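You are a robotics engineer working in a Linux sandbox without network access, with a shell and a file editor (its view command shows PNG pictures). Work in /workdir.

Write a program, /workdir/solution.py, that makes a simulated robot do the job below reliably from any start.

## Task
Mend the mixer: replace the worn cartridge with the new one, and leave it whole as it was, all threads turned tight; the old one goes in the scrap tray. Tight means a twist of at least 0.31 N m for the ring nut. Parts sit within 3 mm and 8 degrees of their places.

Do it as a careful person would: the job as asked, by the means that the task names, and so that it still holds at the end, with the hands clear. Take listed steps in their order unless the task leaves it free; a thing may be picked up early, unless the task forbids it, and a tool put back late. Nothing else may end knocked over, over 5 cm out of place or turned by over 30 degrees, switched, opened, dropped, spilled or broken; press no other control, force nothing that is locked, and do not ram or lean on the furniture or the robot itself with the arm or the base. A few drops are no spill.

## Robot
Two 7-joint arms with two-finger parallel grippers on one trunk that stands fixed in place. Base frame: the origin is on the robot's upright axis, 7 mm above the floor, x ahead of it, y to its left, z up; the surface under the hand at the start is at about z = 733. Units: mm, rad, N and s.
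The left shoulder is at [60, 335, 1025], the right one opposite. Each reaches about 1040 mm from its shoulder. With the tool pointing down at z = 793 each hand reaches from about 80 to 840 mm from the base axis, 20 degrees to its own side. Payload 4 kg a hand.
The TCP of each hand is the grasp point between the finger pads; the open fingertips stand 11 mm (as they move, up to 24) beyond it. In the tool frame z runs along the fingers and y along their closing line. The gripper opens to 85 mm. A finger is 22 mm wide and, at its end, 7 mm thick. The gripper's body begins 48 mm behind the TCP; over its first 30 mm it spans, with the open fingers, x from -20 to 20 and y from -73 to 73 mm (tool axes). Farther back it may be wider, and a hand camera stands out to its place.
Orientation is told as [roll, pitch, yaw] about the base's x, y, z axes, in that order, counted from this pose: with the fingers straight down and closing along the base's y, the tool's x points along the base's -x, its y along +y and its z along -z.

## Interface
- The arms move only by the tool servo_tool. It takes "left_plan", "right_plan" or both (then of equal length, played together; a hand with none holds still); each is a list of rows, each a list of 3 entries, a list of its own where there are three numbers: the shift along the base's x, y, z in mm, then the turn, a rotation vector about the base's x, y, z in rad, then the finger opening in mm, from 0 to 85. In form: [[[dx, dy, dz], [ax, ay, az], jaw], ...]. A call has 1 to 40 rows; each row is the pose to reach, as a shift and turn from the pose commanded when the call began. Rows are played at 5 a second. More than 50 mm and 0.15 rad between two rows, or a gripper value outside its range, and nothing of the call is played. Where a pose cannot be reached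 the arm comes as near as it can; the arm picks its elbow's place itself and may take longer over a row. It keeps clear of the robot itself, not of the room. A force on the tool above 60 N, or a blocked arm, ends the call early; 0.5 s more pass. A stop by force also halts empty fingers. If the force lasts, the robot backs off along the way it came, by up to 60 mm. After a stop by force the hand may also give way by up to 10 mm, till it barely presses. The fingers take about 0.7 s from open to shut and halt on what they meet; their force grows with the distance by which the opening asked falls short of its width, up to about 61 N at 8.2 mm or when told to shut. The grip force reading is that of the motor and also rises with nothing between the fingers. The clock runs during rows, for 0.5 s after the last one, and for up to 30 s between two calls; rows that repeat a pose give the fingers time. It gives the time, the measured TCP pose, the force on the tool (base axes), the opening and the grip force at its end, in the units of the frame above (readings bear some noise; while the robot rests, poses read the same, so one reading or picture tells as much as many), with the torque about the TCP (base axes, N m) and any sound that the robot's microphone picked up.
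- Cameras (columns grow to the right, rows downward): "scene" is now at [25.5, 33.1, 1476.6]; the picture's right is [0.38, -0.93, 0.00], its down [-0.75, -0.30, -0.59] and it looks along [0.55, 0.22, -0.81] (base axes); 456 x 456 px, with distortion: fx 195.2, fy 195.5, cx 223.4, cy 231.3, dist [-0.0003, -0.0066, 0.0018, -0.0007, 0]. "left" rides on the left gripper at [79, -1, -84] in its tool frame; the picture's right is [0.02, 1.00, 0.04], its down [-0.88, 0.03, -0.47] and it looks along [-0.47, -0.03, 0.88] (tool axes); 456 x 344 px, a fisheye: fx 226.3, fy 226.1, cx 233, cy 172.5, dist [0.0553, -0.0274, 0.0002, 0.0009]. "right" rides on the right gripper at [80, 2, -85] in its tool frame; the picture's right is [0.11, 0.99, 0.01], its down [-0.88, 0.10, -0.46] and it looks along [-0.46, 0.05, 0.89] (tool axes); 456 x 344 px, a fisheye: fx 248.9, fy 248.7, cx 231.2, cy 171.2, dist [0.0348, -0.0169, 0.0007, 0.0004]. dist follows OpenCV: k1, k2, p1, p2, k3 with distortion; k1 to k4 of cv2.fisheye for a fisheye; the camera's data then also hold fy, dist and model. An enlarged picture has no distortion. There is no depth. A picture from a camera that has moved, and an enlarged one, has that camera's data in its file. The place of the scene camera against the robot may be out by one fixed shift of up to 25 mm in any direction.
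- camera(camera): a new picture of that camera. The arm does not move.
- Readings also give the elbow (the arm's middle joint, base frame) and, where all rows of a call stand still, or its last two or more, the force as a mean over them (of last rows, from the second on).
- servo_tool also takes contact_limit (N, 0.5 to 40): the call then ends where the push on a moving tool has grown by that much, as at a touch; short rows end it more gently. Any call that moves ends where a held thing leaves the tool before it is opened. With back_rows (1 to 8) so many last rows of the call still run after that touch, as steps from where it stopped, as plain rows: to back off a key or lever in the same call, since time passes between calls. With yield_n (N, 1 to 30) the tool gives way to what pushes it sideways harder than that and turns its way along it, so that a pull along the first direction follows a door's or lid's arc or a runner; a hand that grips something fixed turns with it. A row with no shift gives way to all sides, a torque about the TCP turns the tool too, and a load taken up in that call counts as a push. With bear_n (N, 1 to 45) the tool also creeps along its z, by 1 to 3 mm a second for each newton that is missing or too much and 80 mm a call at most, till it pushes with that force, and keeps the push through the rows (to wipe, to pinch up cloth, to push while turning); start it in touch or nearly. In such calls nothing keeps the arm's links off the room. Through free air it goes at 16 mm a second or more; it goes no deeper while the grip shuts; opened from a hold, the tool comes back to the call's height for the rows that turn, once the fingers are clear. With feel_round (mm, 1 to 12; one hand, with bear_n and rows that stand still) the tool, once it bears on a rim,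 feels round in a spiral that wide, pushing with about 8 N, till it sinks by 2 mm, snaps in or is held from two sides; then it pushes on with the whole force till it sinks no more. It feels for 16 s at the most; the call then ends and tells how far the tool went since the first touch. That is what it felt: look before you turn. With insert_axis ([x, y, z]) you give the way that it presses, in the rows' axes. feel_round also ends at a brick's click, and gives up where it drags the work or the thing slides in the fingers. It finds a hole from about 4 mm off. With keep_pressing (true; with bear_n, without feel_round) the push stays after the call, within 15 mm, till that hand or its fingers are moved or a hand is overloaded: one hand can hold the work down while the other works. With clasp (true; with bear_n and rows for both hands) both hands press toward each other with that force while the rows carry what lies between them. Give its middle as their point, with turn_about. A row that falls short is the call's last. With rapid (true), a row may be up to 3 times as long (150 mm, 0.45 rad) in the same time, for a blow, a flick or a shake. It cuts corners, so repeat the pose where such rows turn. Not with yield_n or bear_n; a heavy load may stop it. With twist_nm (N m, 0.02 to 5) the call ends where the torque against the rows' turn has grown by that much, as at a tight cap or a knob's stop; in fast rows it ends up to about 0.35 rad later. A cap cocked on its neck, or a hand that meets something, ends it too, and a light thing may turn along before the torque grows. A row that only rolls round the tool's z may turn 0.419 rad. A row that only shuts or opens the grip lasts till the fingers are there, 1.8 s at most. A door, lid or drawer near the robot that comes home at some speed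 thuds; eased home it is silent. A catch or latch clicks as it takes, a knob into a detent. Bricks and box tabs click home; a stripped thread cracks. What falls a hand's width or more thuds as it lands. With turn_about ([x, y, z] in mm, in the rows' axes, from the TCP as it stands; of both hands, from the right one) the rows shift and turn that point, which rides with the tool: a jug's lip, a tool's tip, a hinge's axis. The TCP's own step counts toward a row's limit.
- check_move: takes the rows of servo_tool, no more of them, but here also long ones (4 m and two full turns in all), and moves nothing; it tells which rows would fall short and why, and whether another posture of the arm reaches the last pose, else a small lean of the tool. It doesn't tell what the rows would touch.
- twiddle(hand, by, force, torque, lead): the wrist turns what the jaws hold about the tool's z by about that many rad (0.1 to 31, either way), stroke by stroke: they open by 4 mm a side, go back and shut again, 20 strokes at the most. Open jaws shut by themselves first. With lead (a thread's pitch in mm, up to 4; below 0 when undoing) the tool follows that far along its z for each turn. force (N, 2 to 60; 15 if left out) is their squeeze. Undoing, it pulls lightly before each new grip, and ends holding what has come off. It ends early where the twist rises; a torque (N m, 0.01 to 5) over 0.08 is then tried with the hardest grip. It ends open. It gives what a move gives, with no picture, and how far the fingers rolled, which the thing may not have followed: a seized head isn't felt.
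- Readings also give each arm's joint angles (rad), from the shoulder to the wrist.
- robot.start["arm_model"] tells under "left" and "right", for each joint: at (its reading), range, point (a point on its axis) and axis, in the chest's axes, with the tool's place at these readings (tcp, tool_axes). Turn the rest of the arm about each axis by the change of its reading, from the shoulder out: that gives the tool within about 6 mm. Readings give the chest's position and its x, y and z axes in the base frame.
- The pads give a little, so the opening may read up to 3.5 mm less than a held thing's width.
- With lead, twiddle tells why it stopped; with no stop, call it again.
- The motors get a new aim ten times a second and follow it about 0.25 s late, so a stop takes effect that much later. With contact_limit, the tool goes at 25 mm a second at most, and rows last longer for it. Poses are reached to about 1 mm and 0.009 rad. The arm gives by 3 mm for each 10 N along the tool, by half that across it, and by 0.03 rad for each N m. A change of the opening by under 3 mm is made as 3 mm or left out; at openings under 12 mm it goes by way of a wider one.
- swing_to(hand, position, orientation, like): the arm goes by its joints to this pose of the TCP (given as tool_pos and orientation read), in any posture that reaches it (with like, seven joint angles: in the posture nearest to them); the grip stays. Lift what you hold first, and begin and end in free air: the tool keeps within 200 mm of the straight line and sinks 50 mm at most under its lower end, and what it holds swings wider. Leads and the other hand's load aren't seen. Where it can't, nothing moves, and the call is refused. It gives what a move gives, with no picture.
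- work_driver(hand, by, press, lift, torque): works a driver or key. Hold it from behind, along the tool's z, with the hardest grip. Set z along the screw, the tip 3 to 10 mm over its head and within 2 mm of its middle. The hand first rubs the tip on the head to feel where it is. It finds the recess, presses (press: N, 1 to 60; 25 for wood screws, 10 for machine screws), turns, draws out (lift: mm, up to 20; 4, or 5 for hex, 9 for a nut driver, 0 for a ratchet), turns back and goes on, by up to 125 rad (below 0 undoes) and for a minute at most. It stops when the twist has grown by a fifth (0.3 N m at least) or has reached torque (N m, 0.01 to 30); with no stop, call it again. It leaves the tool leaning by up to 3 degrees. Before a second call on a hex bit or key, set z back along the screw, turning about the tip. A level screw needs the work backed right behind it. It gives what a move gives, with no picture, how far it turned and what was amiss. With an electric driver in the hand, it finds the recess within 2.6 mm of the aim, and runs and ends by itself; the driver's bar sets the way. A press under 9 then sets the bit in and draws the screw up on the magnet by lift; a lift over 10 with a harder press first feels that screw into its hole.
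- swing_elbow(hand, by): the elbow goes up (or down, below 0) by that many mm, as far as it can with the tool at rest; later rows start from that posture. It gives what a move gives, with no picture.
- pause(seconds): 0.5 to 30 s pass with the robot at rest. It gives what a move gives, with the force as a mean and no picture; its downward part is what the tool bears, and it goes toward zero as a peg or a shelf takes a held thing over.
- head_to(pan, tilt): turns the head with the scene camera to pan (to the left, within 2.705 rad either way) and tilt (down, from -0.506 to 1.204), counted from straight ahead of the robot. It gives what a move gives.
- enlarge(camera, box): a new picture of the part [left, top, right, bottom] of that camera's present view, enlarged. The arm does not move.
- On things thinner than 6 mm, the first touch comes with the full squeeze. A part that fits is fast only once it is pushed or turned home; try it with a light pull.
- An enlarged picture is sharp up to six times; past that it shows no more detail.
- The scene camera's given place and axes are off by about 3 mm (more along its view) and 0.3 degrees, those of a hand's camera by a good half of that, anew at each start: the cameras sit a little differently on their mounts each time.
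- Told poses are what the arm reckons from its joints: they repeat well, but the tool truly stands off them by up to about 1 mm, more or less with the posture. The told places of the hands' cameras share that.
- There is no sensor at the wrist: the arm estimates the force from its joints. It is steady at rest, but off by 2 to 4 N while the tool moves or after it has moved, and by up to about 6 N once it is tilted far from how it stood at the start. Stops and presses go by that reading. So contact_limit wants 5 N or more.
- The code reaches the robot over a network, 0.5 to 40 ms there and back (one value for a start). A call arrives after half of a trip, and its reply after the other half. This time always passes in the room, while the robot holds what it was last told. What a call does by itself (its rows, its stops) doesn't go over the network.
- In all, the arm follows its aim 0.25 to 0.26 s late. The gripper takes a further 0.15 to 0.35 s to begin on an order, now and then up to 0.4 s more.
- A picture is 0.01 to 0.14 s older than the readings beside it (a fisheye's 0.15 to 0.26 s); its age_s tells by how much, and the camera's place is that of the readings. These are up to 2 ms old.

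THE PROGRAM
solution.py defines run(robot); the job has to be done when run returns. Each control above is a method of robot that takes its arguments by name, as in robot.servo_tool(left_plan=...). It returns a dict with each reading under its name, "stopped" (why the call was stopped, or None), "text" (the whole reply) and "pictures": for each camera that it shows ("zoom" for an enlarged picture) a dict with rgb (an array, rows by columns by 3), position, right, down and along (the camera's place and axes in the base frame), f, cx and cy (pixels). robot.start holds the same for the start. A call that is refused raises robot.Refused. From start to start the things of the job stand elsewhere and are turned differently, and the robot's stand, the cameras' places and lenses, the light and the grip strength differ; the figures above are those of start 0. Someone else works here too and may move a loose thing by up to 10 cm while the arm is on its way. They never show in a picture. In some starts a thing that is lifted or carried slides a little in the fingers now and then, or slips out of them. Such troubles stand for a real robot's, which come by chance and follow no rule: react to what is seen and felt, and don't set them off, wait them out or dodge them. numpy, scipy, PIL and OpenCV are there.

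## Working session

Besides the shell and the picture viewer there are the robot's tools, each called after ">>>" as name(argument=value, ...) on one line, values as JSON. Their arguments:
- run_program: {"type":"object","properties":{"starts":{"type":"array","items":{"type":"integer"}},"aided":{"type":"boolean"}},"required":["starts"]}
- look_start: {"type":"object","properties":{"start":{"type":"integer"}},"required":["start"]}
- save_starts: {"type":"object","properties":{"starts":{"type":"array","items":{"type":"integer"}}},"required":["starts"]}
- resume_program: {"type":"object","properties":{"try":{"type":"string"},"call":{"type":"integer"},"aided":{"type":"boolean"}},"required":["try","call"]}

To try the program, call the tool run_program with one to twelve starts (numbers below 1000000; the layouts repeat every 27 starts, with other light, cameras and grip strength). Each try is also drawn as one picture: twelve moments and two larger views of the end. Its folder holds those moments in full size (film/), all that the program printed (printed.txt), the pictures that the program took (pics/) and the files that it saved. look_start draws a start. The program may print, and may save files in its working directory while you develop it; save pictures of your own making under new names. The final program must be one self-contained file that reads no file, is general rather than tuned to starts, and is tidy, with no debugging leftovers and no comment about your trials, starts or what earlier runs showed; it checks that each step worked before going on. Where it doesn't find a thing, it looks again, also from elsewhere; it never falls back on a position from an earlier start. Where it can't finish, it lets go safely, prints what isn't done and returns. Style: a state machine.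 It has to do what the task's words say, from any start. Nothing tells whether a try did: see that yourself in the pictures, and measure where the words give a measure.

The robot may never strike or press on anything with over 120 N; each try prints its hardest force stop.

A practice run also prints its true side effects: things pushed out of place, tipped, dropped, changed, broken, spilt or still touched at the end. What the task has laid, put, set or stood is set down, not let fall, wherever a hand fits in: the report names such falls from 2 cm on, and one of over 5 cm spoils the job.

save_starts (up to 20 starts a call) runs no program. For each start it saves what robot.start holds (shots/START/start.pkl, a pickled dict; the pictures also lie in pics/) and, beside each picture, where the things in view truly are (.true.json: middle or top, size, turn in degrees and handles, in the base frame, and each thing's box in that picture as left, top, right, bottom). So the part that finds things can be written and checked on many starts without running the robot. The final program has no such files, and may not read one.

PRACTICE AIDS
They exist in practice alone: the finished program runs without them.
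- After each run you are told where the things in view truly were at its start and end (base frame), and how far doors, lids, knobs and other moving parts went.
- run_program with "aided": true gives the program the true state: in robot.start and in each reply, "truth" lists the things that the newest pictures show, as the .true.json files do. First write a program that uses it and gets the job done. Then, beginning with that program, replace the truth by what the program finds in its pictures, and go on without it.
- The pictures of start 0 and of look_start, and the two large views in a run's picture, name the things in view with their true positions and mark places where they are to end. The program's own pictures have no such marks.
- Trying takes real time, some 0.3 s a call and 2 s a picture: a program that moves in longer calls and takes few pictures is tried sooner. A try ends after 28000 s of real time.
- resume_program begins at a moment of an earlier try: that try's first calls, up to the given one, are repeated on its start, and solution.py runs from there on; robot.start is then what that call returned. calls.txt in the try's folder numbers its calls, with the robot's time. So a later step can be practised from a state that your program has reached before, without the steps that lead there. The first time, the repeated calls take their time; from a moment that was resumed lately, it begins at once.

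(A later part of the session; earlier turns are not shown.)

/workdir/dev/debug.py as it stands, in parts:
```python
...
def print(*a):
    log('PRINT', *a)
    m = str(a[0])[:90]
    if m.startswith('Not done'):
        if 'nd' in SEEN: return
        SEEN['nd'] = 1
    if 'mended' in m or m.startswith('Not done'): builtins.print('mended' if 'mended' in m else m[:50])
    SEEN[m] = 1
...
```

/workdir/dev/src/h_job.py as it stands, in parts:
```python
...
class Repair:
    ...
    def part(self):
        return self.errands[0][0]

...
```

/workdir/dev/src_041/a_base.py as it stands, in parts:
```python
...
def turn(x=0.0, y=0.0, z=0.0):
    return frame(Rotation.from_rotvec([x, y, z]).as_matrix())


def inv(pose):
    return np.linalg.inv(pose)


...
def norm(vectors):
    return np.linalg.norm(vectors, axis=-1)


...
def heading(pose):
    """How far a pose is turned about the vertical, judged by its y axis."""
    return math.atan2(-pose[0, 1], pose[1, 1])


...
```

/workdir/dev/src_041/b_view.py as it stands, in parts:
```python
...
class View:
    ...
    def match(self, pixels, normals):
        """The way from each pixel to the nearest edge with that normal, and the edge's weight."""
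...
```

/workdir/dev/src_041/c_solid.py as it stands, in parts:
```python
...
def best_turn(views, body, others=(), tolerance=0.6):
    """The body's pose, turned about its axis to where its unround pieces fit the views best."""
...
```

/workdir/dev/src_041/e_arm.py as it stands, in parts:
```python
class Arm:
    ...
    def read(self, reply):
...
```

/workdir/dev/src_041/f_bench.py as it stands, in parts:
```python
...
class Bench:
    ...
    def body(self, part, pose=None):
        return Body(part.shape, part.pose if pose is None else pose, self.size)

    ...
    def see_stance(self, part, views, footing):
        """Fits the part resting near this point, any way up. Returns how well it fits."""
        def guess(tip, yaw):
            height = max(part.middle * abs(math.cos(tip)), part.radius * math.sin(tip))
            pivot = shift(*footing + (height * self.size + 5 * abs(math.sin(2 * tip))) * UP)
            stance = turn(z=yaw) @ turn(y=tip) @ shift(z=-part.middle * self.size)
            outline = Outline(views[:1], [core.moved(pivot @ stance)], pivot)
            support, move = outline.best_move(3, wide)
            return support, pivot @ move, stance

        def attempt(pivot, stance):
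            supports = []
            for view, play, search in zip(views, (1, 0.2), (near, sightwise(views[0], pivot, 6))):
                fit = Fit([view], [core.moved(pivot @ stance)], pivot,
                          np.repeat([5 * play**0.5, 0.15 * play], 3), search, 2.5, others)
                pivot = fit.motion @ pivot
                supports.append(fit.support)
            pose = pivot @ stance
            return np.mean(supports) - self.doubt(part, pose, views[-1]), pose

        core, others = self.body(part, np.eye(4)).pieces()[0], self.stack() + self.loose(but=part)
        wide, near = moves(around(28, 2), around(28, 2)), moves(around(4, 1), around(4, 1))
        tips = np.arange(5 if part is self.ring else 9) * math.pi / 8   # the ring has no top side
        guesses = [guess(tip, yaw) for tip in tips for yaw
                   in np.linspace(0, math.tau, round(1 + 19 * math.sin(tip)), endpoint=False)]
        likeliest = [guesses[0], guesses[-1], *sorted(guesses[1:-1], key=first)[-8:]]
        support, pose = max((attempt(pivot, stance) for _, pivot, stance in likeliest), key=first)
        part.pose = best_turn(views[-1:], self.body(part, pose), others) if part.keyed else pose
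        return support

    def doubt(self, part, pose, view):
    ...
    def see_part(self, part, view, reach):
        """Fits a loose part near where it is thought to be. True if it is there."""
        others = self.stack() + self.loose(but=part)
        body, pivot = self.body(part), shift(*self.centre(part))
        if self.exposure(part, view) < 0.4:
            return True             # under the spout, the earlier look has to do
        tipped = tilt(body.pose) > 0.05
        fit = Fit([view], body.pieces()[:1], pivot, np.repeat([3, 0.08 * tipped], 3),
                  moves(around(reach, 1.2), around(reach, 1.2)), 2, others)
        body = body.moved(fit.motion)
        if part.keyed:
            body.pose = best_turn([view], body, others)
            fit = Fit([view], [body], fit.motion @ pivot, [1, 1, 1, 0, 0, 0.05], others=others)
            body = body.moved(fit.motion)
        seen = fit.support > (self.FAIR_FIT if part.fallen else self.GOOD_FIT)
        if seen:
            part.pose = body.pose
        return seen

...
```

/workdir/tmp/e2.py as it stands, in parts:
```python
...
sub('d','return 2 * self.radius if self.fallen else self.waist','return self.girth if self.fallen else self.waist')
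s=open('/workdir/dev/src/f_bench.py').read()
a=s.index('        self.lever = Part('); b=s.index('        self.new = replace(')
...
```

```bash
cd /workdir && sed -n 95,200p dev/src/g_plan.py; cat moved.py; sed -n 420,600p dev/src/h_job.py
```

```text
    def goals(self, part, place):
        """(cost, pose) of the ways in which the part may end up in that place."""
        if place is Place.TRAY:
            floor, stance = apply(self.bench.tray.pose, 4 * UP), self.bench.stance(part)
            return [(0.05 * abs(angle), upright(floor, angle) @ stance) for angle in TURNS]
        return [(2 * abs(angle), self.bench.seat(part) @ turn(z=angle))
                for angle in ([0] if part.keyed else TURNS)]

    def delivery(self, arm, grip, part, place):
        """Cost and [pose of the part] of putting it in that place with this arm and grip."""
        key_hidden = part.keyed and abs(wrap(heading(grip) - math.pi)) > 0.9
        if place is Place.MIXER and (arm is not self.worker or key_hidden or part.fallen):
            return math.inf, None
        return cheapest(self.goals(part, place), lambda pose: self.strain(arm, part, pose, grip))

    def handling(self, part, place, tug=0):
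        """The best arm and grip for the part in that place, and for pulling on it that hard."""
        def surcharge(arm, grip):
            weakness = max(tug - arm.strength(pose @ grip, arm.outward)[0], 0)
            return self.strain(arm, part, pose, grip) + weakness

        pose = min(self.goals(part, place), key=first)[1]
        options = [(cost + (arm is not self.worker), arm, grip) for cost, grip
                   in self.grips(part, pose) for arm in self.arms
                   if arm is self.worker or place is not Place.MIXER]
        _, choice = cheapest(options, surcharge)
        if choice is None:
            raise Setback(f"no hand reaches the place of the {part.name} {place.value}")
        return choice

    def pick(self, part, place):
        """The best arm and grip for taking the part from the table toward that place."""
        def surcharge(arm, grip):
            strain = self.strain(arm, part, part.pose, grip)
            if strain == math.inf:
                return strain
            tool = part.pose @ grip
            elsewhere = not close(arm.aim, self.backed(tool, part.lift), 8, 0.2)
            repeats = sum(close(tool, earlier, 8, 0.1) for earlier in self.tried)
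            onward, _ = self.delivery(arm, grip, part, place)
            return strain + elsewhere + 1.5 * repeats + min(onward, self.RELAY)

        for foot in part.feet:
            part.foot, part.girth = foot
            _, choice = cheapest([(cost + arm.resting, arm, grip) for cost, grip
                                  in self.grips(part, part.pose) for arm in self.arms], surcharge)
            if choice:
                return choice
        raise Setback(f"no hand gets at the {part.name}")

    def parking(self, arm, grip, part, place):
        """A free pose on the table from which the held part can later go on to that place."""
        def surcharge(spot, angle):
            pose = upright(spot, angle) @ stance
            if not all(user.reaches(pose @ hold) for user, hold in users):
                return math.inf
            points = apply(pose, skin)
            if bench.at(bench.bare, points).min() < 20 or bench.room(points, others).min() < 35:
                return math.inf
            return 3 * sum(self.strain(user, part, pose, hold) for user, hold in users)

        bench, stance = self.bench, self.bench.stance(part)
        anew = arm, inv(stance) @ hanging(stance @ grip)
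        users = [(arm, grip), anew if part.fallen else self.handling(part, place)]
        others, skin = bench.stack() + bench.loose(), bench.body(part, np.eye(4)).skin()
        spots = bench.cells[::4, ::4].reshape(-1, 3) + bench.level * UP
        spots = spots[(bench.at(bench.bare, spots) > 45) & (bench.room(spots, others) > 60)]
        costs = norm(spots[:, :2] - part.pose[:2, 3]) / 150
        for user, _ in users:
            costs += np.maximum(np.abs(norm(spots[:, :2] - user.shoulder[:2]) - 510) - 100, 0) / 40
        costs += np.maximum(130 - bench.at(bench.back, spots), 0) / 50
        _, choice = cheapest([(cost + 0.5 * abs(angle), spot, angle) for cost, spot
                              in zip(costs, spots) for angle in TURNS[1::2]], surcharge)
        if choice is None:
            raise Setback(f"there is no free place for the {part.name}")
        return upright(*choice) @ stance

    def lowest_clear(self, tools):
        """How far these tool poses have to be raised to be clear of everything."""
        points = np.concatenate([apply(tool, hand_skin(85)) for tool in tools])
        others = self.bench.stack() + self.bench.loose()
        rise = 0
        while self.bench.room(points + rise * UP, others).min() < 20:
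            rise += 20
        return rise

    def meeting(self, giver, held, part):
        """The part's pose at a hand-over, its top toward the other hand, and that hand's grip."""
        tool = (shift(460, 0, self.bench.level + 150) @ turn(x=giver.outward * math.pi / 2)
                @ tool_pose((0, 0, 0), math.pi))
        grips = [self.grip(part, np.eye(4), heading(held) + side * math.pi / 2)
                 for side in (-1, 1)]
        grip = max(grips, key=lambda grip: (tool @ inv(grip) @ held @ giver.mount)[2, 3])
        rise = self.lowest_clear([hand @ shift(z=-back) for hand in (tool, tool @ inv(grip) @ held)
                                  for back in range(0, 400, 50)])
        return shift(z=rise) @ tool @ inv(grip), grip

    def viewpoints(self, arm, point, height, aside):
        """Two clear tool poses, that high over the point and aside, that see it from two sides."""
        def option(spin):
            tool = arm.drawn_in(tool_pose(above, outward + spin) @ shift(x=aside))
            while rise := self.lowest_clear([tool]):
                tool = arm.drawn_in(shift(z=rise) @ tool)
            eye = (tool @ arm.mount)[:3, 3]
            return spin, in_sight(point + circle(15, 0, 12), eye, self.bench.stack()).mean(), tool
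import sys,re,glob,numpy as np
# things that moved on the table while not held
for run in sys.argv[1:]:
  for d in sorted(glob.glob(f'/workdir/runs/{run}*')):
    T={};n=0;st='';out=[]
    try: L=open(d+'/log.txt')
    except Exception: continue
    for l in L:
        m=re.match(r' #(\d+)',l)
        if m: n=int(m.group(1))
        m=re.match(r'== (\w+) (.*) call',l)
        if m: st,part=m.groups()
        m=re.match(r' +T (.*?) \[(.*?)\] (\S+) (\S+)',l)
        if m:
            k=m.group(1).replace('mixer ',''); p=np.array(eval(m.group(2)))
            if k in T and np.linalg.norm((p-T[k][0])[:2])>6 and abs(p[2]-T[k][0][2])<3 and p[2]<795 and m.group(4)==T[k][1]:
                out.append(f'{k}@{n}({st} {part[:5]}) {np.linalg.norm((p-T[k][0])[:2]):.0f};')
            T[k]=p,m.group(4)
    if out: print(d.split('/')[-1].replace('start',''),*out[:5])
            corners = self.planner.route(arm, goal)
            if (arm.contorted and arm.jaw) or not arm.can_follow(corners):
                self.retire(arm)
                self.feel_load()
                corners = self.planner.route(arm, goal)
                if not arm.can_follow(corners):
                    arm.refused.append(goal)
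                    raise Setback("the arm cannot follow the way")
        arm.resting = False
        for corner in corners:
            if not close(arm.aim, corner, 0.5, 0.005):
                arm.move(corner)
                self.feel_load()

    def lookouts(self, near=None):
        """Wide views, and the arm of each: from where the hands are or near, then from all over."""
        spots = list(grid([500, 700], [0, 280, -280, 560, -560]))
        if near is None:
            yield from ((arm, arm.view()) for arm in reversed(self.arms))
        else:
            spots = [near, *sorted(spots, key=lambda spot: norm(spot - near))]
        for x, y in spots:
            arm = self.arm if y * self.arm.outward > -100 else self.arms[int(y < 0)]
            tool = tool_pose((x, y, self.bench.level + 340))
            yaw = arm.bearing(tool) + (1.5 if self.setbacks % 4 < 2 else -1.5)
            self.travel(arm, arm.drawn_in(tool_pose(tool[:3, 3], yaw)), 85)
            yield arm, arm.view()

    def side_views(self, point, height, aside, radius):
        """Close views of the point from two sides, with the hand that high over it and aside."""
        arm, views = self.planner.nearest(point), []
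        for tool in self.planner.viewpoints(arm, point, height, aside):
            self.travel(arm, tool, 85)
            views.append(arm.zoom(point, radius))
        return views

    def mixer_view(self):
        part = self.part
        height = max(part.seat + part.hold, 105) + 18 * (part.place is Place.HAND)
        return self.arm.zoom(apply(self.bench.mixer, height * self.bench.size * UP), 58)

    def part_view(self):
        return self.arm.zoom(self.bench.centre(self.part), self.span)

    def deliverable(self):
        """True if the held part has not slid far, and can be brought home as it is gripped."""
        cost, _ = self.planner.delivery(self.arm, self.grip, self.part, self.home)
        return cost < math.inf and close(self.grip, self.first_grip, 9, 0.5)

    def destination(self):
        """The pose in which the held part can be brought home as it is gripped."""
        _, choice = self.planner.delivery(self.arm, self.grip, self.part, self.home)
        if choice is None:
            raise Setback(f"the {self.part.name} cannot be put {self.home.value} as it is held")
        return choice[0]

    def holding(self):
        return self.arm.jaw == 0 and self.arm.gap > 0.3 * self.part.width

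    def feel_load(self):
        """Keeps the pose of a held part up to date, and checks that it is still held."""
        if not self.bench.held():
            return
        if not self.holding():
            raise Setback(f"the {self.part.name} slipped out of the fingers")
        tips = [(0, side * (self.arm.gap / 2 + 2), fingertip(self.arm.gap)) for side in (-1, 1)]
        while self.bench.body(self.part, inv(self.grip)).distance(tips).max() < 0:
            self.grip = self.grip @ shift(z=-1)     # the fingers are on a thinner piece of it
        self.part.pose = self.arm.pose @ inv(self.grip)

    def see_load(self, view):
        """Looks how the part sits in the fingers. True if it is seen there."""
        seen = self.bench.see_held(self.part, view, self.arm.pose)
        if seen:
            self.grip = inv(self.part.pose) @ self.arm.pose
        return seen

    def see_loose(self, reach):
        if not self.bench.see_part(self.part, self.part_view(), reach):
            raise Setback(f"the {self.part.name} is not seen where it should be")

    def see_tray(self, tool):
        """Looks at the tray from over this tool pose in it, and if need be from higher up."""
        for height in (125, 230):
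            self.travel(self.arm, self.arm.drawn_in(tool @ shift(-55, 0, -height)))
            if self.bench.find_tray(self.arm.view(), amid=0.15):
                return
        raise Setback("the scrap tray is not seen where it was")

    def descend(self, tool):
        arm = self.arm
        arm.move(self.planner.backed(tool, arm.aim[2, 3] - tool[2, 3] - 5))
        if arm.slide(tool, 5, contact_limit=10) and not close(arm.pose, tool, 3, 0.1):
            raise Setback(f"the fingers meet something over the {self.part.name}")

    def grasp(self, arm, width):
        arm.set_jaw(0)
        if not -3 < arm.gap - width * self.bench.size < 2 + 7 * self.part.fallen:
            raise Setback(f"the fingers miss the {self.part.name}")

    def take(self, arm, tool, width):
        self.grasp(arm, width)
        self.arm = arm
        self.grip = self.first_grip = inv(self.part.pose) @ tool

    def regrip(self, direction, height):
        """Lets the nut go, turns the hand back that way and grips again at this height."""
        arm = self.arm
        arm.slide(shift(z=height - arm.aim[2, 3]) @ arm.aim, 5)
        arm.set_jaw(self.part.width * self.bench.size + 12)
        angle = self.planner.stroke(arm, direction)
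        if angle:
            arm.revolve(self.bench.mixer[:3, 3], angle, step=0.3, rapid=True)
        self.grasp(arm, self.part.width)

    def tighten(self):
        """Turns the nut on in small steps, reading the twist at rest. True if it is tight."""
        twists = []
        for _ in range(14):
            self.arm.revolve(self.bench.mixer[:3, 3], -0.035, rest=2)
            twists.append(self.arm.twist)
            peak = np.mean(sorted(twists)[-3:])     # pads that slip give an uneven twist
            if len(twists) >= 3 and not 0.15 < peak < self.AMPLE:
                break
        if peak > self.TIGHT:
            print(f"The ring nut has taken a twist of {peak:.2f} N m.")
        return peak > self.TIGHT

    def press(self, goal):
        """Lowers the hand to the goal until it meets something. Returns how far over it that is."""
        self.arm.slide(shift(z=-6.2) @ goal, 4, contact_limit=Arm.TOUCH)
        short = self.arm.pose[2, 3] - goal[2, 3]
        if self.arm.pose[2, 3] - self.arm.aim[2, 3] > 1:
            self.arm.slide(shift(z=short) @ goal, 5)
        self.feel_load()
        return short

    def rise(self):
        """Lifts the hand clear of where it worked."""
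        arm = self.arm
        if arm.aim[2, 3] < self.bench.level + 220:
            arm.slide(arm.drawn_in(self.planner.backed(arm.aim, self.part.lift)), 10)
            self.feel_load()

    def release(self, place):
        self.arm.set_jaw(max(self.planner.opening(self.part), self.arm.gap + 8 * self.holding()))
        self.part.place = place
        self.rise()

    def set_down(self, pose):
        arm, part = self.arm, self.part
        self.travel(arm, shift(z=25) @ pose @ self.grip)
        seen = self.see_load(self.part_view())
        goal = pose @ self.grip
        play = 7 if seen else 20 + 5 * self.setbacks        # unseen, it may have slid far
        arm.slide(shift(z=play + 4) @ goal, 5, contact_limit=10)
        if self.press(goal) > play and self.press(goal) > play:
            raise Setback(f"something is in the way of the {part.name}")
        self.release(Place.TABLE)
        self.see_loose(12)


def run(robot):
    Repair(robot).run()
```

```bash
cd /workdir && cat > turned.py <<'E'
import sys,re,glob,numpy as np
for run in sys.argv[1:]:
  for d in sorted(glob.glob(f'/workdir/runs/{run}*')):
    T={};n=0;st='';out=[]
    try: L=open(d+'/log.txt')
    except Exception: continue
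    for l in L:
        m=re.match(r' #(\d+)',l)
        if m: n=int(m.group(1))
        m=re.match(r'== (\w+) (.*) call',l)
        if m: st,part=m.groups()
        m=re.match(r' +T (.*?) \[(.*?)\] (\S+) (\S+)',l)
        if m:
            k=m.group(1).replace('mixer ',''); p=np.array(eval(m.group(2)))
            if k in T and np.linalg.norm((p-T[k][0])[:2])>6 and abs(p[2]-T[k][0][2])<3 and p[2]<795 and m.group(4)==T[k][1]:
                out.append(f'{k}@{n}({st}) {np.linalg.norm((p-T[k][0])[:2]):.0f} yaw {T[k][2]}->{m.group(3)};')
            T[k]=p,m.group(4),m.group(3)
    if out: print(d.split('/')[-1].replace('start',''),*out[:3])
E
python turned.py 03 04 | cut -c1-220 | tail -30; grep -n "def heading" -A6 dev/src/a_base.py; grep -n "def upright" -A5 dev/src/a_base.py; grep -n "def best_turn" -A22 dev/src/c_solid.py
```

```text
031_116 lever@430(lift) 24 yaw -96.0->-95.0;
031_83 ring nut@225(pick_up) 58 yaw -48.0->-44.0; ring nut@226(pick_up) 12 yaw -44.0->-43.0;
031_90 ring nut@217(pick_up) 87 yaw 151.0->151.0;
032_108 lever@348(pick_up) 88 yaw -84.0->-86.0;
032_118 ring nut@209(pick_up) 79 yaw 149.0->148.0;
033_135 ring nut@227(pick_up) 81 yaw 158.0->158.0;
033_82 ring nut@272(pick_up) 89 yaw -43.0->-43.0;
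035_135 scrap tray@46(choose) 35 yaw -85.0->-85.0; stop ring@172(park) 38 yaw -129.0->-129.0;
035_144 stop ring@419(choose) 245 yaw -93.0->73.0;
035_145 new cartridge@52(choose) 57 yaw 75.0->-30.0; stop ring@279(park) 21 yaw -93.0->-93.0; worn cartridge@519(choose) 13 yaw 22.0->21.0;
035_146 scrap tray@59(choose) 13 yaw 80.0->72.0; lever@148(inspect) 96 yaw 65.0->59.0;
035_147 stop ring@211(park) 34 yaw 146.0->-154.0;
035_148 lever@81(park) 7 yaw -18.0->-18.0;
035_163 new cartridge@782(choose) 10 yaw -36.0->-41.0;
035_164 new cartridge@45(choose) 91 yaw -109.0->-159.0;
035_165 stop ring@175(park) 14 yaw 38.0->38.0;
035_167 ring nut@320(park) 31 yaw -48.0->-48.0;
040_111 stop ring@266(choose) 14 yaw -96.0->-102.0;
040_142 stop ring@278(pick_up) 50 yaw -84.0->-73.0;
040_166 scrap tray@177(choose) 6 yaw -172.0->-172.0; new cartridge@252(recover) 31 yaw 63.0->65.0;
040_170 worn cartridge@433(choose) 34 yaw 176.0->-165.0; worn cartridge@486(pick_up) 8 yaw -167.0->-167.0;
040_172 ring nut@256(choose) 6 yaw 151.0->148.0;
040_82 lever@172(choose) 9 yaw -87.0->-103.0; worn cartridge@207(lift) 18 yaw -93.0->-93.0;
041_190 ring nut@277(pick_up) 83 yaw -43.0->-42.0;
041_199 ring nut@235(pick_up) 95 yaw 151.0->150.0;
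041_200 ring nut@262(pick_up) 40 yaw -50.0->-50.0; ring nut@263(pick_up) 29 yaw -50.0->-50.0;
87:def heading(pose):
88-    """How far a pose is turned about the vertical, judged by its y axis."""
89-    return math.atan2(-pose[0, 1], pose[1, 1])
90-
91-
92-def upright(position, yaw=0.0):
93-    return shift(*position) @ turn(z=yaw)
92:def upright(position, yaw=0.0):
93-    return shift(*position) @ turn(z=yaw)
94-
95-
96-def turn_about(centre, angle):
97-    """The motion that turns things about the vertical through the centre."""
248:def best_turn(views, body, others=(), tolerance=0.6):
249-    """The body's pose, turned about its axis to where its unround pieces fit the views best."""
250-    def evidence(pose):
251-        round_piece, *rest = Body(body.shape, pose, body.size).pieces()
252-        outline = Outline(views, rest, pose, [round_piece, *others])
253-        support, nudge = outline.best_move(tolerance, nudges)
254-        return support * max(outline.count, 30) - 0.3 * outline.count, pose @ nudge
255-
256-    nudges = moves(yaw=around(0.1, 0.01))
257-    turns = [body.pose @ turn(z=angle) for angle in np.arange(0, math.tau, 0.2)]
258-    return max(map(evidence, turns), key=first)[1]
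259-
260-
```

```bash
cd /workdir && ls runs/042_start15/film runs/042_start15 | head -30; python - <<'E'
from PIL import Image
import glob
ims=[]
for s in range(14,26):
    im=Image.open(f'/workdir/runs/042_start{s}/film.png').convert('RGB')
    ims.append(im.crop((120,640,520,920)))
W=Image.new('RGB',(400*4,280*3))
for i,im in enumerate(ims): W.paste(im,(400*(i%4),280*(i//4)))
W.save('/tmp/m2.png')
E
```

```text
runs/042_start15:
calls.txt
film
film.png
pics
printed.txt
solution.py

runs/042_start15/film:
00_0s.png
01_30s.png
02_69s.png
03_93s.png
04_118s.png
05_169s.png
06_217s.png
07_300s.png
08_378s.png
09_466s.png
10_643s.png
11_708s.png
```

View /tmp/m2.png

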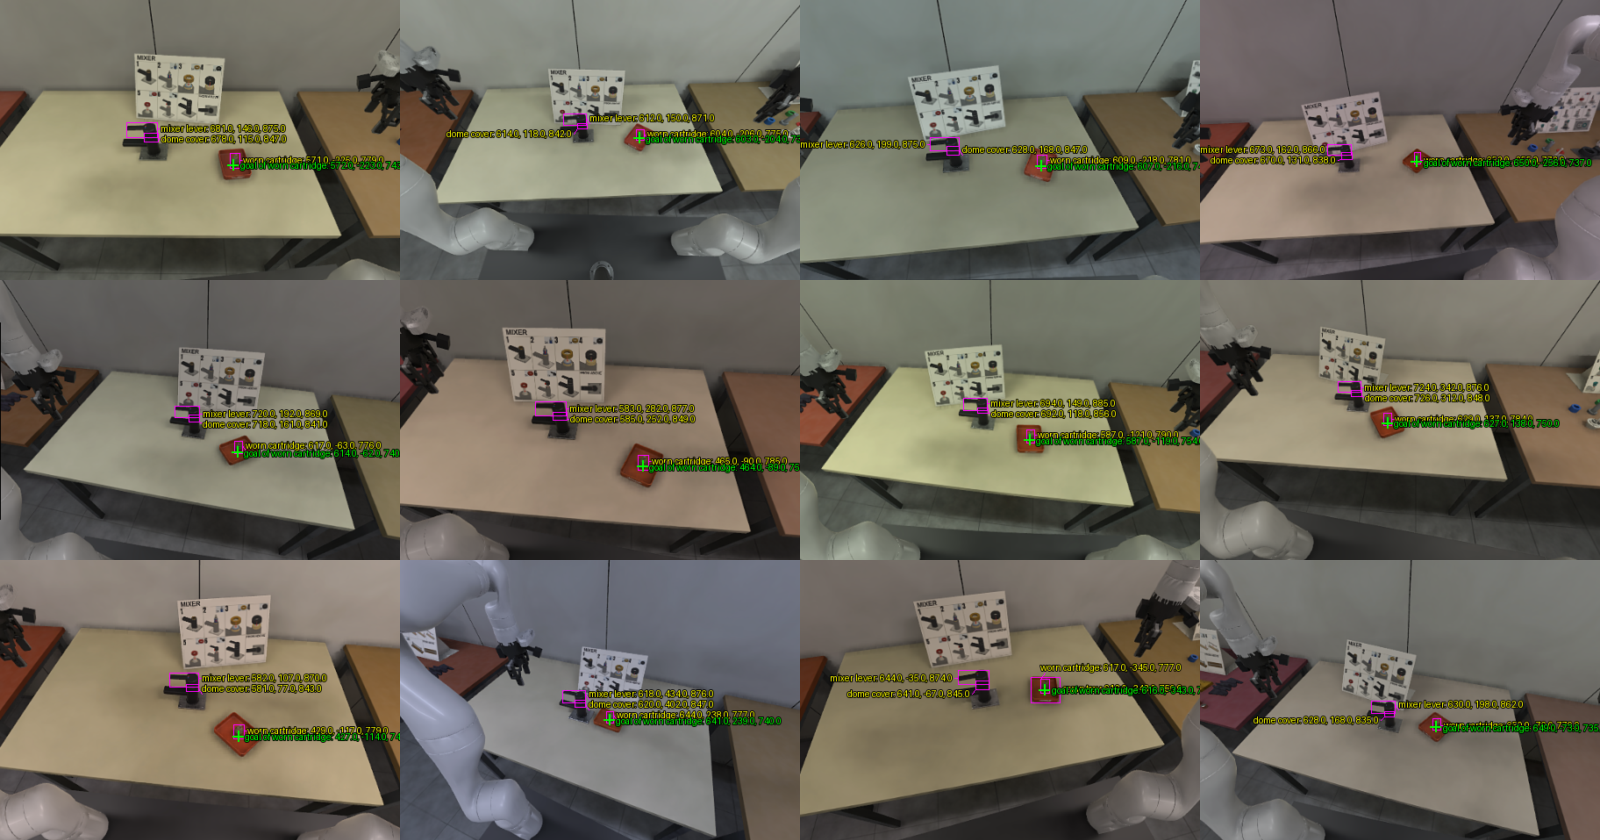

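```bash
cd /workdir && cp -r dev/src dev/src_042 && python - <<'E'
p='dev/src/f_bench.py'; s=open(p).read()
old="""        part.pose = best_turn(views[-1:], self.body(part, pose), others) if part.keyed else pose
        return support
"""
new="""        if part.keyed:
            pose = best_turn(views[-1:], self.body(part, pose), others)
        elif part.pose is not None:     # a round part is taken to have kept its turn
            pose = pose @ turn(z=heading(inv(pose) @ part.pose))
        part.pose = pose
        return support
"""
assert old in s
open(p,'w').write(s.replace(old,new))
E
./build.sh; cat verdict.py | head -50; cat dev/drop.py
```

```text
2168 solution.py
import sys,re,glob,numpy as np
# end state of aided debug runs from their truth lines
for run in sys.argv[1:]:
  for d in sorted(glob.glob(f'/workdir/runs/{run}*')):
    T={};F={};tz='-';sb=[];end='';n=0
    for l in open(d+'/log.txt'):
        m=re.match(r' #(\d+)',l)
        if m: n=m.group(1)
        m=re.match(r' +T (.*?) \[(.*?)\] (\S+) (\S+)',l)
        if m: k=m.group(1); T[k]=np.array(tuple(eval(m.group(2)))+(float(m.group(3)),)); F.setdefault(k,T[k])
        if 'twist of' in l: tz=l.split()[-3]
        if l.startswith('PRINT Setback'): sb.append(l[17:].replace('the ','').replace('stopped in ','').strip()[:48]+'@'+n)
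        if 'mended' in l: end='mended'
        if 'Traceback' in l: end='CRASH'
        if 'leant' in l or 'leans' in l: sb.append('LEAN@'+n)
    print(d.split('start')[-1],end,n,'Tz',tz,*(f"{k.split()[-1][:3]}{(T[k]-F[k])[2]:+.0f}" for k in ('mixer lever','stop ring','dome cover','ring nut') if k in T),f"yaw{(T['mixer lever']-F['mixer lever'])[3]:+.0f}",sb[:6] or '')

# ==== dev only: let parts fall on purpose, to practise the recovery ====
import random
DROPPED = {}
def _drop_wrap(name):
    f = getattr(Repair, name)
    def g(s):
        rng = DROPPED.setdefault('rng', random.Random(int(s.bench.level * 1e4) + SEED))
        part, arm = s.part, s.arm
        if part.name not in DROPPED and part.name.split()[-1] in WHICH:
            DROPPED[part.name] = 1
            if name == 'park': goal = shift(z=25) @ s.planner.parking(arm, s.grip, part, s.home) @ s.grip
            else: goal = shift(z=part.lift) @ s.destination() @ s.grip
            c = s.planner.route(arm, goal)
            a, b = c[0], c[1]
            arm.move(a)
            if name == 'fit':
                for x in c[1:-2]: arm.move(x)
                a, b = c[-2], c[-3]
            d = rng.uniform(*DIST)
            p = between(a, b, min(d / max(apart(a, b)[0], 1), 1))
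            arm.move(p); log('DROP', part.name, round(d))
            arm.set_jaw(85); arm.set_jaw(85); log('DROPPED', part.name); arm.move(shift(z=30) @ arm.aim); arm.jaw = 0; arm.gap = 0
            s.feel_load()
        return f(s)
    setattr(Repair, name, g)
for _n in ('park', 'scrap', 'fit'): _drop_wrap(_n)
_give_up, _init = Repair.give_up, Repair.__init__
def _g(s):
    _give_up(s); log('PRINT Setback in LOST: LOST'); s.part.place = Place.UNKNOWN
    if s.errands[0][0] is not s.bench.new and s.bench.at_mixer(shift(*SEEN[s.part.name.replace('lever', 'mixer lever')][0]), 30): return State.WITHDRAW
    return s.errand_done()
def _n(s, r): _init(s, r); del s.errands[6:]; s.SETBACKS = 8
Repair.give_up, Repair.__init__ = _g, _n
_pick, _lift = Planner.pick, Repair.lift
def _p(s, part, place):
    if not (FEET and part.fallen and part.shape is CARTRIDGE) or 'lifted' + part.name in DROPPED: return _pick(s, part, place)
    k = DROPPED.setdefault('k' + part.name, DROPPED['rng'].choice([1, 2])); feet = part.feet; part.feet = [feet[k]] + feet
    try: return _pick(s, part, place)
    finally: part.feet = feet; log('FOOT', part.foot)
def _l(s):
    if s.part.fallen: DROPPED['lifted' + s.part.name] = 1
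    return _lift(s)
Planner.pick, Repair.lift, FEET = _p, _l, 0
```

>>> run_program(starts=[14,21,25,41,42,43,44,45,46,47,49,50], aided=true)

```text
start 14: the program ran to its end; ended at 631 s after 399 calls; force stops 0; side effects: none; picture: runs/043_start14/film.png
truly, at the start (base frame, mm): new cartridge middle [596.0, 8.0, 775.0], turned 57.0 degrees; mixer lever middle [681.0, 146.0, 875.0], turned -95.0 degrees; dome cover middle [678.0, 115.0, 847.0], turned -95.0 degrees; scrap tray top [572.0, -223.0, 743.0], turned -89.0 degrees
truly, at the end (base frame, mm): new cartridge middle [678.0, 113.0, 848.0], turned -95.0 degrees; mixer lever middle [681.0, 146.0, 875.0], turned -95.0 degrees; ring nut middle [678.0, 115.0, 844.0], turned -145.0 degrees; dome cover middle [678.0, 115.0, 847.0], turned -95.0 degrees; worn cartridge middle [572.0, -226.0, 779.0], turned -126.0 degrees; scrap tray top [572.0, -223.0, 743.0], turned -89.0 degrees
mended

start 21: the program ran to its end; ended at 625 s after 375 calls; force stops 0; side effects: none; picture: runs/043_start21/film.png
truly, at the start (base frame, mm): new cartridge middle [800.0, 218.0, 780.0], turned 142.0 degrees; mixer lever middle [724.0, 342.0, 875.0], turned -85.0 degrees; dome cover middle [726.0, 312.0, 848.0], turned -85.0 degrees; scrap tray top [627.0, 138.0, 750.0], turned 123.0 degrees; scrap tray middle [627.0, 138.0, 760.0], turned 123.0 degrees
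truly, at the end (base frame, mm): new cartridge middle [727.0, 311.0, 850.0], turned -86.0 degrees; mixer lever middle [724.0, 342.0, 875.0], turned -86.0 degrees; ring nut middle [726.0, 312.0, 846.0], turned -178.0 degrees; dome cover middle [726.0, 312.0, 848.0], turned -84.0 degrees; worn cartridge middle [629.0, 136.0, 784.0], turned -85.0 degrees; scrap tray top [627.0, 138.0, 750.0], turned 123.0 degrees
mended

start 25: the program ran to its end; ended at 640 s after 393 calls; force stops 0; side effects: none; picture: runs/043_start25/film.png
truly, at the start (base frame, mm): new cartridge middle [531.0, 7.0, 766.0], turned -147.0 degrees; mixer lever middle [630.0, 198.0, 862.0], turned -94.0 degrees; dome cover middle [628.0, 168.0, 835.0], turned -94.0 degrees; scrap tray top [649.0, -73.0, 735.0], turned -125.0 degrees
truly, at the end (base frame, mm): new cartridge middle [628.0, 167.0, 836.0], turned -93.0 degrees; stop ring middle [628.0, 168.0, 851.0], turned -93.0 degrees; mixer lever middle [630.0, 198.0, 862.0], turned -93.0 degrees; dome cover middle [628.0, 168.0, 835.0], turned -93.0 degrees; worn cartridge middle [650.0, -76.0, 770.0], turned -124.0 degrees; scrap tray top [649.0, -73.0, 735.0], turned -125.0 degrees
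mended

start 41: the program ran to its end; ended at 612 s after 380 calls; force stops 0; side effects: none; picture: runs/043_start41/film.png
truly, at the start (base frame, mm): new cartridge middle [596.0, 8.0, 775.0], turned 57.0 degrees; mixer lever middle [681.0, 146.0, 875.0], turned -95.0 degrees; dome cover middle [678.0, 115.0, 847.0], turned -95.0 degrees; scrap tray top [572.0, -223.0, 743.0], turned -89.0 degrees; scrap tray middle [572.0, -223.0, 754.0], turned -89.0 degrees
truly, at the end (base frame, mm): new cartridge middle [677.0, 113.0, 848.0], turned -96.0 degrees; mixer lever middle [681.0, 146.0, 875.0], turned -96.0 degrees; ring nut middle [678.0, 115.0, 844.0], turned -148.0 degrees; dome cover middle [678.0, 115.0, 847.0], turned -95.0 degrees; worn cartridge middle [571.0, -226.0, 779.0], turned -125.0 degrees; scrap tray top [572.0, -223.0, 743.0], turned -89.0 degrees
mended

start 42: the program ran to its end; ended at 688 s after 417 calls; force stops 0; side effects: none; picture: runs/043_start42/film.png
truly, at the start (base frame, mm): new cartridge middle [530.0, 217.0, 771.0], turned 64.0 degrees; mixer lever middle [612.0, 150.0, 871.0], turned -86.0 degrees; dome cover middle [614.0, 118.0, 842.0], turned -86.0 degrees; scrap tray top [603.0, -204.0, 738.0], turned -123.0 degrees
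truly, at the end (base frame, mm): new cartridge middle [614.0, 117.0, 844.0], turned -86.0 degrees; mixer lever middle [612.0, 149.0, 871.0], turned -86.0 degrees; dome cover middle [614.0, 118.0, 842.0], turned -87.0 degrees; worn cartridge middle [604.0, -205.0, 775.0], turned -102.0 degrees; scrap tray top [604.0, -204.0, 738.0], turned -123.0 degrees
mended

start 43: the program ran to its end; ended at 637 s after 398 calls; force stops 0; side effects: none; picture: runs/043_start43/film.png
truly, at the start (base frame, mm): new cartridge middle [740.0, 164.0, 777.0], turned -13.0 degrees; mixer lever middle [625.0, 199.0, 875.0], turned -85.0 degrees; dome cover middle [628.0, 168.0, 847.0], turned -85.0 degrees; scrap tray top [607.0, -216.0, 745.0], turned -114.0 degrees
truly, at the end (base frame, mm): new cartridge middle [629.0, 167.0, 848.0], turned -86.0 degrees; mixer lever middle [626.0, 199.0, 875.0], turned -86.0 degrees; dome cover middle [628.0, 168.0, 847.0], turned -85.0 degrees; worn cartridge middle [608.0, -218.0, 781.0], turned -100.0 degrees; scrap tray top [607.0, -216.0, 746.0], turned -114.0 degrees
mended

start 44: the program ran to its end; ended at 773 s after 456 calls; force stops 0; side effects: none; picture: runs/043_start44/film.png
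truly, at the start (base frame, mm): new cartridge middle [603.0, -39.0, 768.0], turned 12.0 degrees; mixer lever middle [672.0, 162.0, 866.0], turned -94.0 degrees; dome cover middle [670.0, 131.0, 838.0], turned -94.0 degrees; scrap tray top [649.0, -256.0, 737.0], turned -142.0 degrees; scrap tray middle [649.0, -256.0, 746.0], turned -142.0 degrees
truly, at the end (base frame, mm): new cartridge middle [671.0, 130.0, 839.0], turned -94.0 degrees; stop ring middle [671.0, 131.0, 855.0], turned -94.0 degrees; mixer lever middle [673.0, 162.0, 866.0], turned -94.0 degrees; ring nut middle [670.0, 131.0, 836.0], turned -108.0 degrees; dome cover middle [670.0, 131.0, 838.0], turned -94.0 degrees; worn cartridge middle [651.0, -255.0, 772.0], turned 16.0 degrees; scrap tray top [649.0, -256.0, 737.0], turned -142.0 degrees
mended

start 45: the program ran to its end; ended at 650 s after 396 calls; force stops 0; side effects: none; picture: runs/043_start45/film.png
truly, at the start (base frame, mm): new cartridge middle [548.0, 199.0, 772.0], turned 76.0 degrees; mixer lever middle [719.0, 192.0, 869.0], turned -93.0 degrees; dome cover middle [718.0, 161.0, 841.0], turned -93.0 degrees; scrap tray top [614.0, -62.0, 740.0], turned 33.0 degrees; scrap tray middle [614.0, -62.0, 751.0], turned 33.0 degrees
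truly, at the end (base frame, mm): new cartridge middle [718.0, 160.0, 842.0], turned -92.0 degrees; stop ring middle [718.0, 161.0, 857.0], turned -93.0 degrees; mixer lever middle [719.0, 191.0, 869.0], turned -92.0 degrees; ring nut middle [718.0, 161.0, 839.0], turned 160.0 degrees; dome cover middle [718.0, 161.0, 841.0], turned -92.0 degrees; worn cartridge middle [617.0, -63.0, 776.0], turned -47.0 degrees; scrap tray top [614.0, -62.0, 740.0], turned 33.0 degrees
mended

start 46: the program ran to its end; ended at 598 s after 374 calls; force stops 0; side effects: none; picture: runs/043_start46/film.png
truly, at the start (base frame, mm): new cartridge middle [411.0, 209.0, 780.0], turned 12.0 degrees; mixer lever middle [582.0, 282.0, 876.0], turned -85.0 degrees; dome cover middle [585.0, 252.0, 849.0], turned -85.0 degrees; scrap tray top [463.0, -89.0, 750.0], turned -108.0 degrees; scrap tray middle [463.0, -89.0, 760.0], turned -108.0 degrees
truly, at the end (base frame, mm): new cartridge middle [585.0, 250.0, 850.0], turned -84.0 degrees; stop ring middle [586.0, 252.0, 865.0], turned -84.0 degrees; mixer lever middle [582.0, 282.0, 877.0], turned -84.0 degrees; ring nut middle [585.0, 252.0, 847.0], turned -93.0 degrees; dome cover middle [585.0, 252.0, 849.0], turned -85.0 degrees; worn cartridge middle [465.0, -91.0, 785.0], turned -85.0 degrees; scrap tray top [463.0, -89.0, 750.0], turned -108.0 degrees
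mended

start 47: the program ran to its end; ended at 574 s after 355 calls; force stops 0; side effects: none; picture: runs/043_start47/film.png
truly, at the start (base frame, mm): new cartridge middle [639.0, 20.0, 785.0], turned -62.0 degrees; mixer lever middle [694.0, 149.0, 884.0], turned -94.0 degrees; dome cover middle [692.0, 118.0, 856.0], turned -94.0 degrees; scrap tray top [587.0, -119.0, 754.0], turned -89.0 degrees; scrap tray middle [587.0, -119.0, 764.0], turned -89.0 degrees
truly, at the end (base frame, mm): new cartridge middle [692.0, 116.0, 858.0], turned -94.0 degrees; mixer lever middle [695.0, 148.0, 885.0], turned -94.0 degrees; ring nut middle [692.0, 118.0, 854.0], turned -131.0 degrees; dome cover middle [692.0, 118.0, 856.0], turned -94.0 degrees; worn cartridge middle [588.0, -121.0, 790.0], turned -94.0 degrees; scrap tray top [587.0, -119.0, 754.0], turned -89.0 degrees
mended

start 49: the program ran to its end; ended at 608 s after 382 calls; force stops 0; side effects: none; picture: runs/043_start49/film.png
truly, at the start (base frame, mm): new cartridge middle [669.0, 71.0, 775.0], turned 145.0 degrees; mixer lever middle [582.0, 107.0, 870.0], turned -90.0 degrees; dome cover middle [581.0, 77.0, 843.0], turned -90.0 degrees; scrap tray top [427.0, -114.0, 744.0], turned 138.0 degrees; scrap tray middle [427.0, -114.0, 754.0], turned 138.0 degrees
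truly, at the end (base frame, mm): new cartridge middle [581.0, 76.0, 844.0], turned -91.0 degrees; mixer lever middle [582.0, 107.0, 870.0], turned -91.0 degrees; ring nut middle [581.0, 77.0, 841.0], turned 159.0 degrees; dome cover middle [581.0, 77.0, 843.0], turned -91.0 degrees; worn cartridge middle [430.0, -113.0, 779.0], turned -75.0 degrees; scrap tray top [427.0, -115.0, 744.0], turned 138.0 degrees
mended

start 50: the program ran to its end; ended at 661 s after 404 calls; force stops 0; side effects: none; picture: runs/043_start50/film.png
truly, at the start (base frame, mm): new cartridge middle [476.0, 357.0, 773.0], turned 59.0 degrees; mixer lever middle [618.0, 434.0, 876.0], turned -86.0 degrees; dome cover middle [620.0, 402.0, 847.0], turned -86.0 degrees; scrap tray top [641.0, 239.0, 740.0], turned 179.0 degrees; scrap tray middle [641.0, 239.0, 750.0], turned 179.0 degrees
truly, at the end (base frame, mm): new cartridge middle [620.0, 400.0, 848.0], turned -86.0 degrees; stop ring middle [620.0, 402.0, 864.0], turned -86.0 degrees; mixer lever middle [618.0, 433.0, 876.0], turned -86.0 degrees; ring nut middle [620.0, 402.0, 844.0], turned -136.0 degrees; dome cover middle [620.0, 402.0, 847.0], turned -87.0 degrees; worn cartridge middle [644.0, 238.0, 777.0], turned -27.0 degrees; scrap tray top [641.0, 239.0, 740.0], turned 179.0 degrees
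mended
```

```bash
cd /workdir; python verdict.py 043; python - <<'E'
import re,glob
for d in sorted(glob.glob('/workdir/runs/043*')):
    T={};F={}
    for l in open(d+'/log.txt'):
        m=re.match(r' +T (.*?) \[(.*?)\] (\S+) (\S+)',l)
        if m: T[m.group(1)]=float(m.group(3)); F.setdefault(m.group(1),T[m.group(1)])
    print(d[-7:],{k:(T[k]-F[k]+180)%360-180 for k in ('stop ring','dome cover')})
E
```

```text
14 mended 399 Tz 0.66 lev+0 rin+0 cov+0 nut+0 yaw+0 
21 mended 375 Tz 0.64 lev+0 rin+0 cov+0 nut+0 yaw-1 
25 mended 393 Tz 0.73 lev+0 rin+0 cov+0 nut+0 yaw+1 
41 mended 380 Tz 0.63 lev+0 rin+0 cov+0 nut+0 yaw-1 
42 mended 417 Tz 0.37 lev+0 rin+0 cov+0 nut+0 yaw+0 
43 mended 398 Tz 0.67 lev+0 rin+0 cov+0 nut+0 yaw-1 
44 mended 456 Tz 0.61 lev+0 rin+0 cov+0 nut+0 yaw+0 ['PARK: row 7 (left hand): held thing left tool; c@188', 'PARK: row 1 (left hand): held thing left tool; c@192', 'PICK_UP: ring nut is not seen where it should be@288']
45 mended 396 Tz 0.69 lev+0 rin+0 cov+0 nut+0 yaw+1 
46 mended 374 Tz 0.61 lev+1 rin+0 cov+0 nut+0 yaw+1 
47 mended 355 Tz 0.67 lev+1 rin+0 cov+0 nut+0 yaw+0 
49 mended 382 Tz 0.60 lev+0 rin+0 cov+0 nut+0 yaw-1 
50 mended 404 Tz 0.69 lev+0 rin+0 cov+0 nut+0 yaw+0 ['PICK_UP: dome cover is not seen where it should @298']
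start14 {'stop ring': -1.0, 'dome cover': 0.0}
start21 {'stop ring': 0.0, 'dome cover': 1.0}
start25 {'stop ring': 1.0, 'dome cover': 1.0}
start41 {'stop ring': -1.0, 'dome cover': 0.0}
start42 {'stop ring': -1.0, 'dome cover': -1.0}
start43 {'stop ring': 0.0, 'dome cover': 0.0}
start44 {'stop ring': 0.0, 'dome cover': 0.0}
start45 {'stop ring': 0.0, 'dome cover': 1.0}
start46 {'stop ring': 1.0, 'dome cover': 0.0}
start47 {'stop ring': 0.0, 'dome cover': 0.0}
start49 {'stop ring': 0.0, 'dome cover': -1.0}
start50 {'stop ring': 0.0, 'dome cover': -1.0}
```

```bash
cd /workdir && cat seg.py; grep -n "== screw\|twist of\|== unscrew\|== lift" runs/043_start42/log.txt; grep "T ring nut" runs/043_start42/log.txt | head -2;  grep "T ring nut" runs/043_start42/log.txt | tail -1; for s in 14 21 25 41 43 44 45 46 47 49 50; do echo $s $(grep "T ring nut" runs/043_start$s/log.txt | head -1) $(grep "T ring nut" runs/043_start$s/log.txt | tail -1); done
```

```text
import sys,re
# seg.py run from to [part-initials for truth]
run,a,b=sys.argv[1],int(sys.argv[2]),int(sys.argv[3]); T=sys.argv[4] if len(sys.argv)>4 else None; n=0
for l in open(f'/workdir/runs/{run}/log.txt'):
    m=re.match(r' #(\d+)',l)
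    if m: n=int(m.group(1))
    if not a<=n<=b or re.match(r' #\d+ (enlarge|camera)',l) and 'E' not in sys.argv: continue
    if l.startswith('      T') and not (T and T in l): continue
    l=re.sub(r"\{'stops so far': '\d+'\}|servo | cpu .*|stopped in |\(\w+ hand\)",'',l.rstrip()); l=re.sub(r' +',' ',l).replace('-0.00 ','0 ').replace('0.00 ','0 ')
    if 'Q' not in sys.argv: l=re.sub(r' q( -?\d\.\d){7}','',l)
    print(l[:175])
54:== lift lever call 38 t 68.4 cpu 23 size 1.0211 level 733.9
98:== lift stop ring call 58 t 94.5 cpu 27 size 1.0211 level 733.9
140:== lift dome cover call 79 t 121.1 cpu 29 size 1.0211 level 733.9
180:== unscrew ring nut call 100 t 149.0 cpu 31 size 1.0211 level 733.9
237:== lift ring nut call 142 t 245.5 cpu 32 size 1.0211 level 733.9
277:== lift worn cartridge call 162 t 275.4 cpu 35 size 1.0211 level 733.9
327:== lift worn cartridge call 188 t 325.6 cpu 48 size 1.0211 level 733.9
384:== lift new cartridge call 220 t 374.9 cpu 59 size 1.0211 level 733.9
440:== lift ring nut call 254 t 424.0 cpu 62 size 1.0211 level 733.9
462:== screw ring nut call 263 t 439.8 cpu 63 size 1.0211 level 733.9
544:PRINT The ring nut has taken a twist of 0.37 N m.
570:== lift dome cover call 340 t 585.4 cpu 66 size 1.0211 level 733.9
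631:== lift stop ring call 374 t 629.0 cpu 69 size 1.0211 level 733.9
687:== lift lever call 400 t 663.4 cpu 77 size 1.0211 level 733.9
      T ring nut [614.0, 118.0, 840.0] -86.0 0 [833.0, 847.0]
      T ring nut [614.0, 118.0, 841.0] 29.0 0 [834.0, 847.0]
      T ring nut [614.0, 118.0, 840.0] 179.0 0 [833.0, 847.0]
14 T ring nut [678.0, 115.0, 844.0] -95.0 0 [838.0, 851.0] T ring nut [678.0, 115.0, 844.0] -145.0 0 [838.0, 851.0]
21 T ring nut [726.0, 312.0, 846.0] -85.0 0 [840.0, 853.0] T ring nut [726.0, 312.0, 846.0] -178.0 0 [840.0, 853.0]
25 T ring nut [628.0, 168.0, 833.0] -94.0 0 [826.0, 839.0] T ring nut [628.0, 168.0, 833.0] 99.0 0 [826.0, 839.0]
41 T ring nut [678.0, 115.0, 844.0] -95.0 0 [838.0, 851.0] T ring nut [678.0, 115.0, 844.0] -148.0 0 [838.0, 851.0]
43 T ring nut [628.0, 168.0, 845.0] -85.0 0 [838.0, 851.0] T ring nut [628.0, 168.0, 845.0] -152.0 0 [838.0, 851.0]
44 T ring nut [670.0, 131.0, 836.0] -94.0 0 [829.0, 843.0] T ring nut [670.0, 131.0, 836.0] -108.0 0 [829.0, 843.0]
45 T ring nut [718.0, 161.0, 839.0] -93.0 0 [832.0, 846.0] T ring nut [718.0, 161.0, 839.0] 160.0 0 [832.0, 846.0]
46 T ring nut [585.0, 252.0, 847.0] -85.0 0 [841.0, 854.0] T ring nut [585.0, 252.0, 847.0] -93.0 0 [841.0, 854.0]
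47 T ring nut [692.0, 118.0, 854.0] -94.0 0 [847.0, 861.0] T ring nut [692.0, 118.0, 854.0] -131.0 0 [847.0, 861.0]
49 T ring nut [581.0, 77.0, 841.0] -90.0 0 [835.0, 848.0] T ring nut [581.0, 77.0, 841.0] 159.0 0 [835.0, 848.0]
50 T ring nut [620.0, 402.0, 844.0] -86.0 0 [837.0, 851.0] T ring nut [620.0, 402.0, 844.0] -136.0 0 [837.0, 851.0]
```

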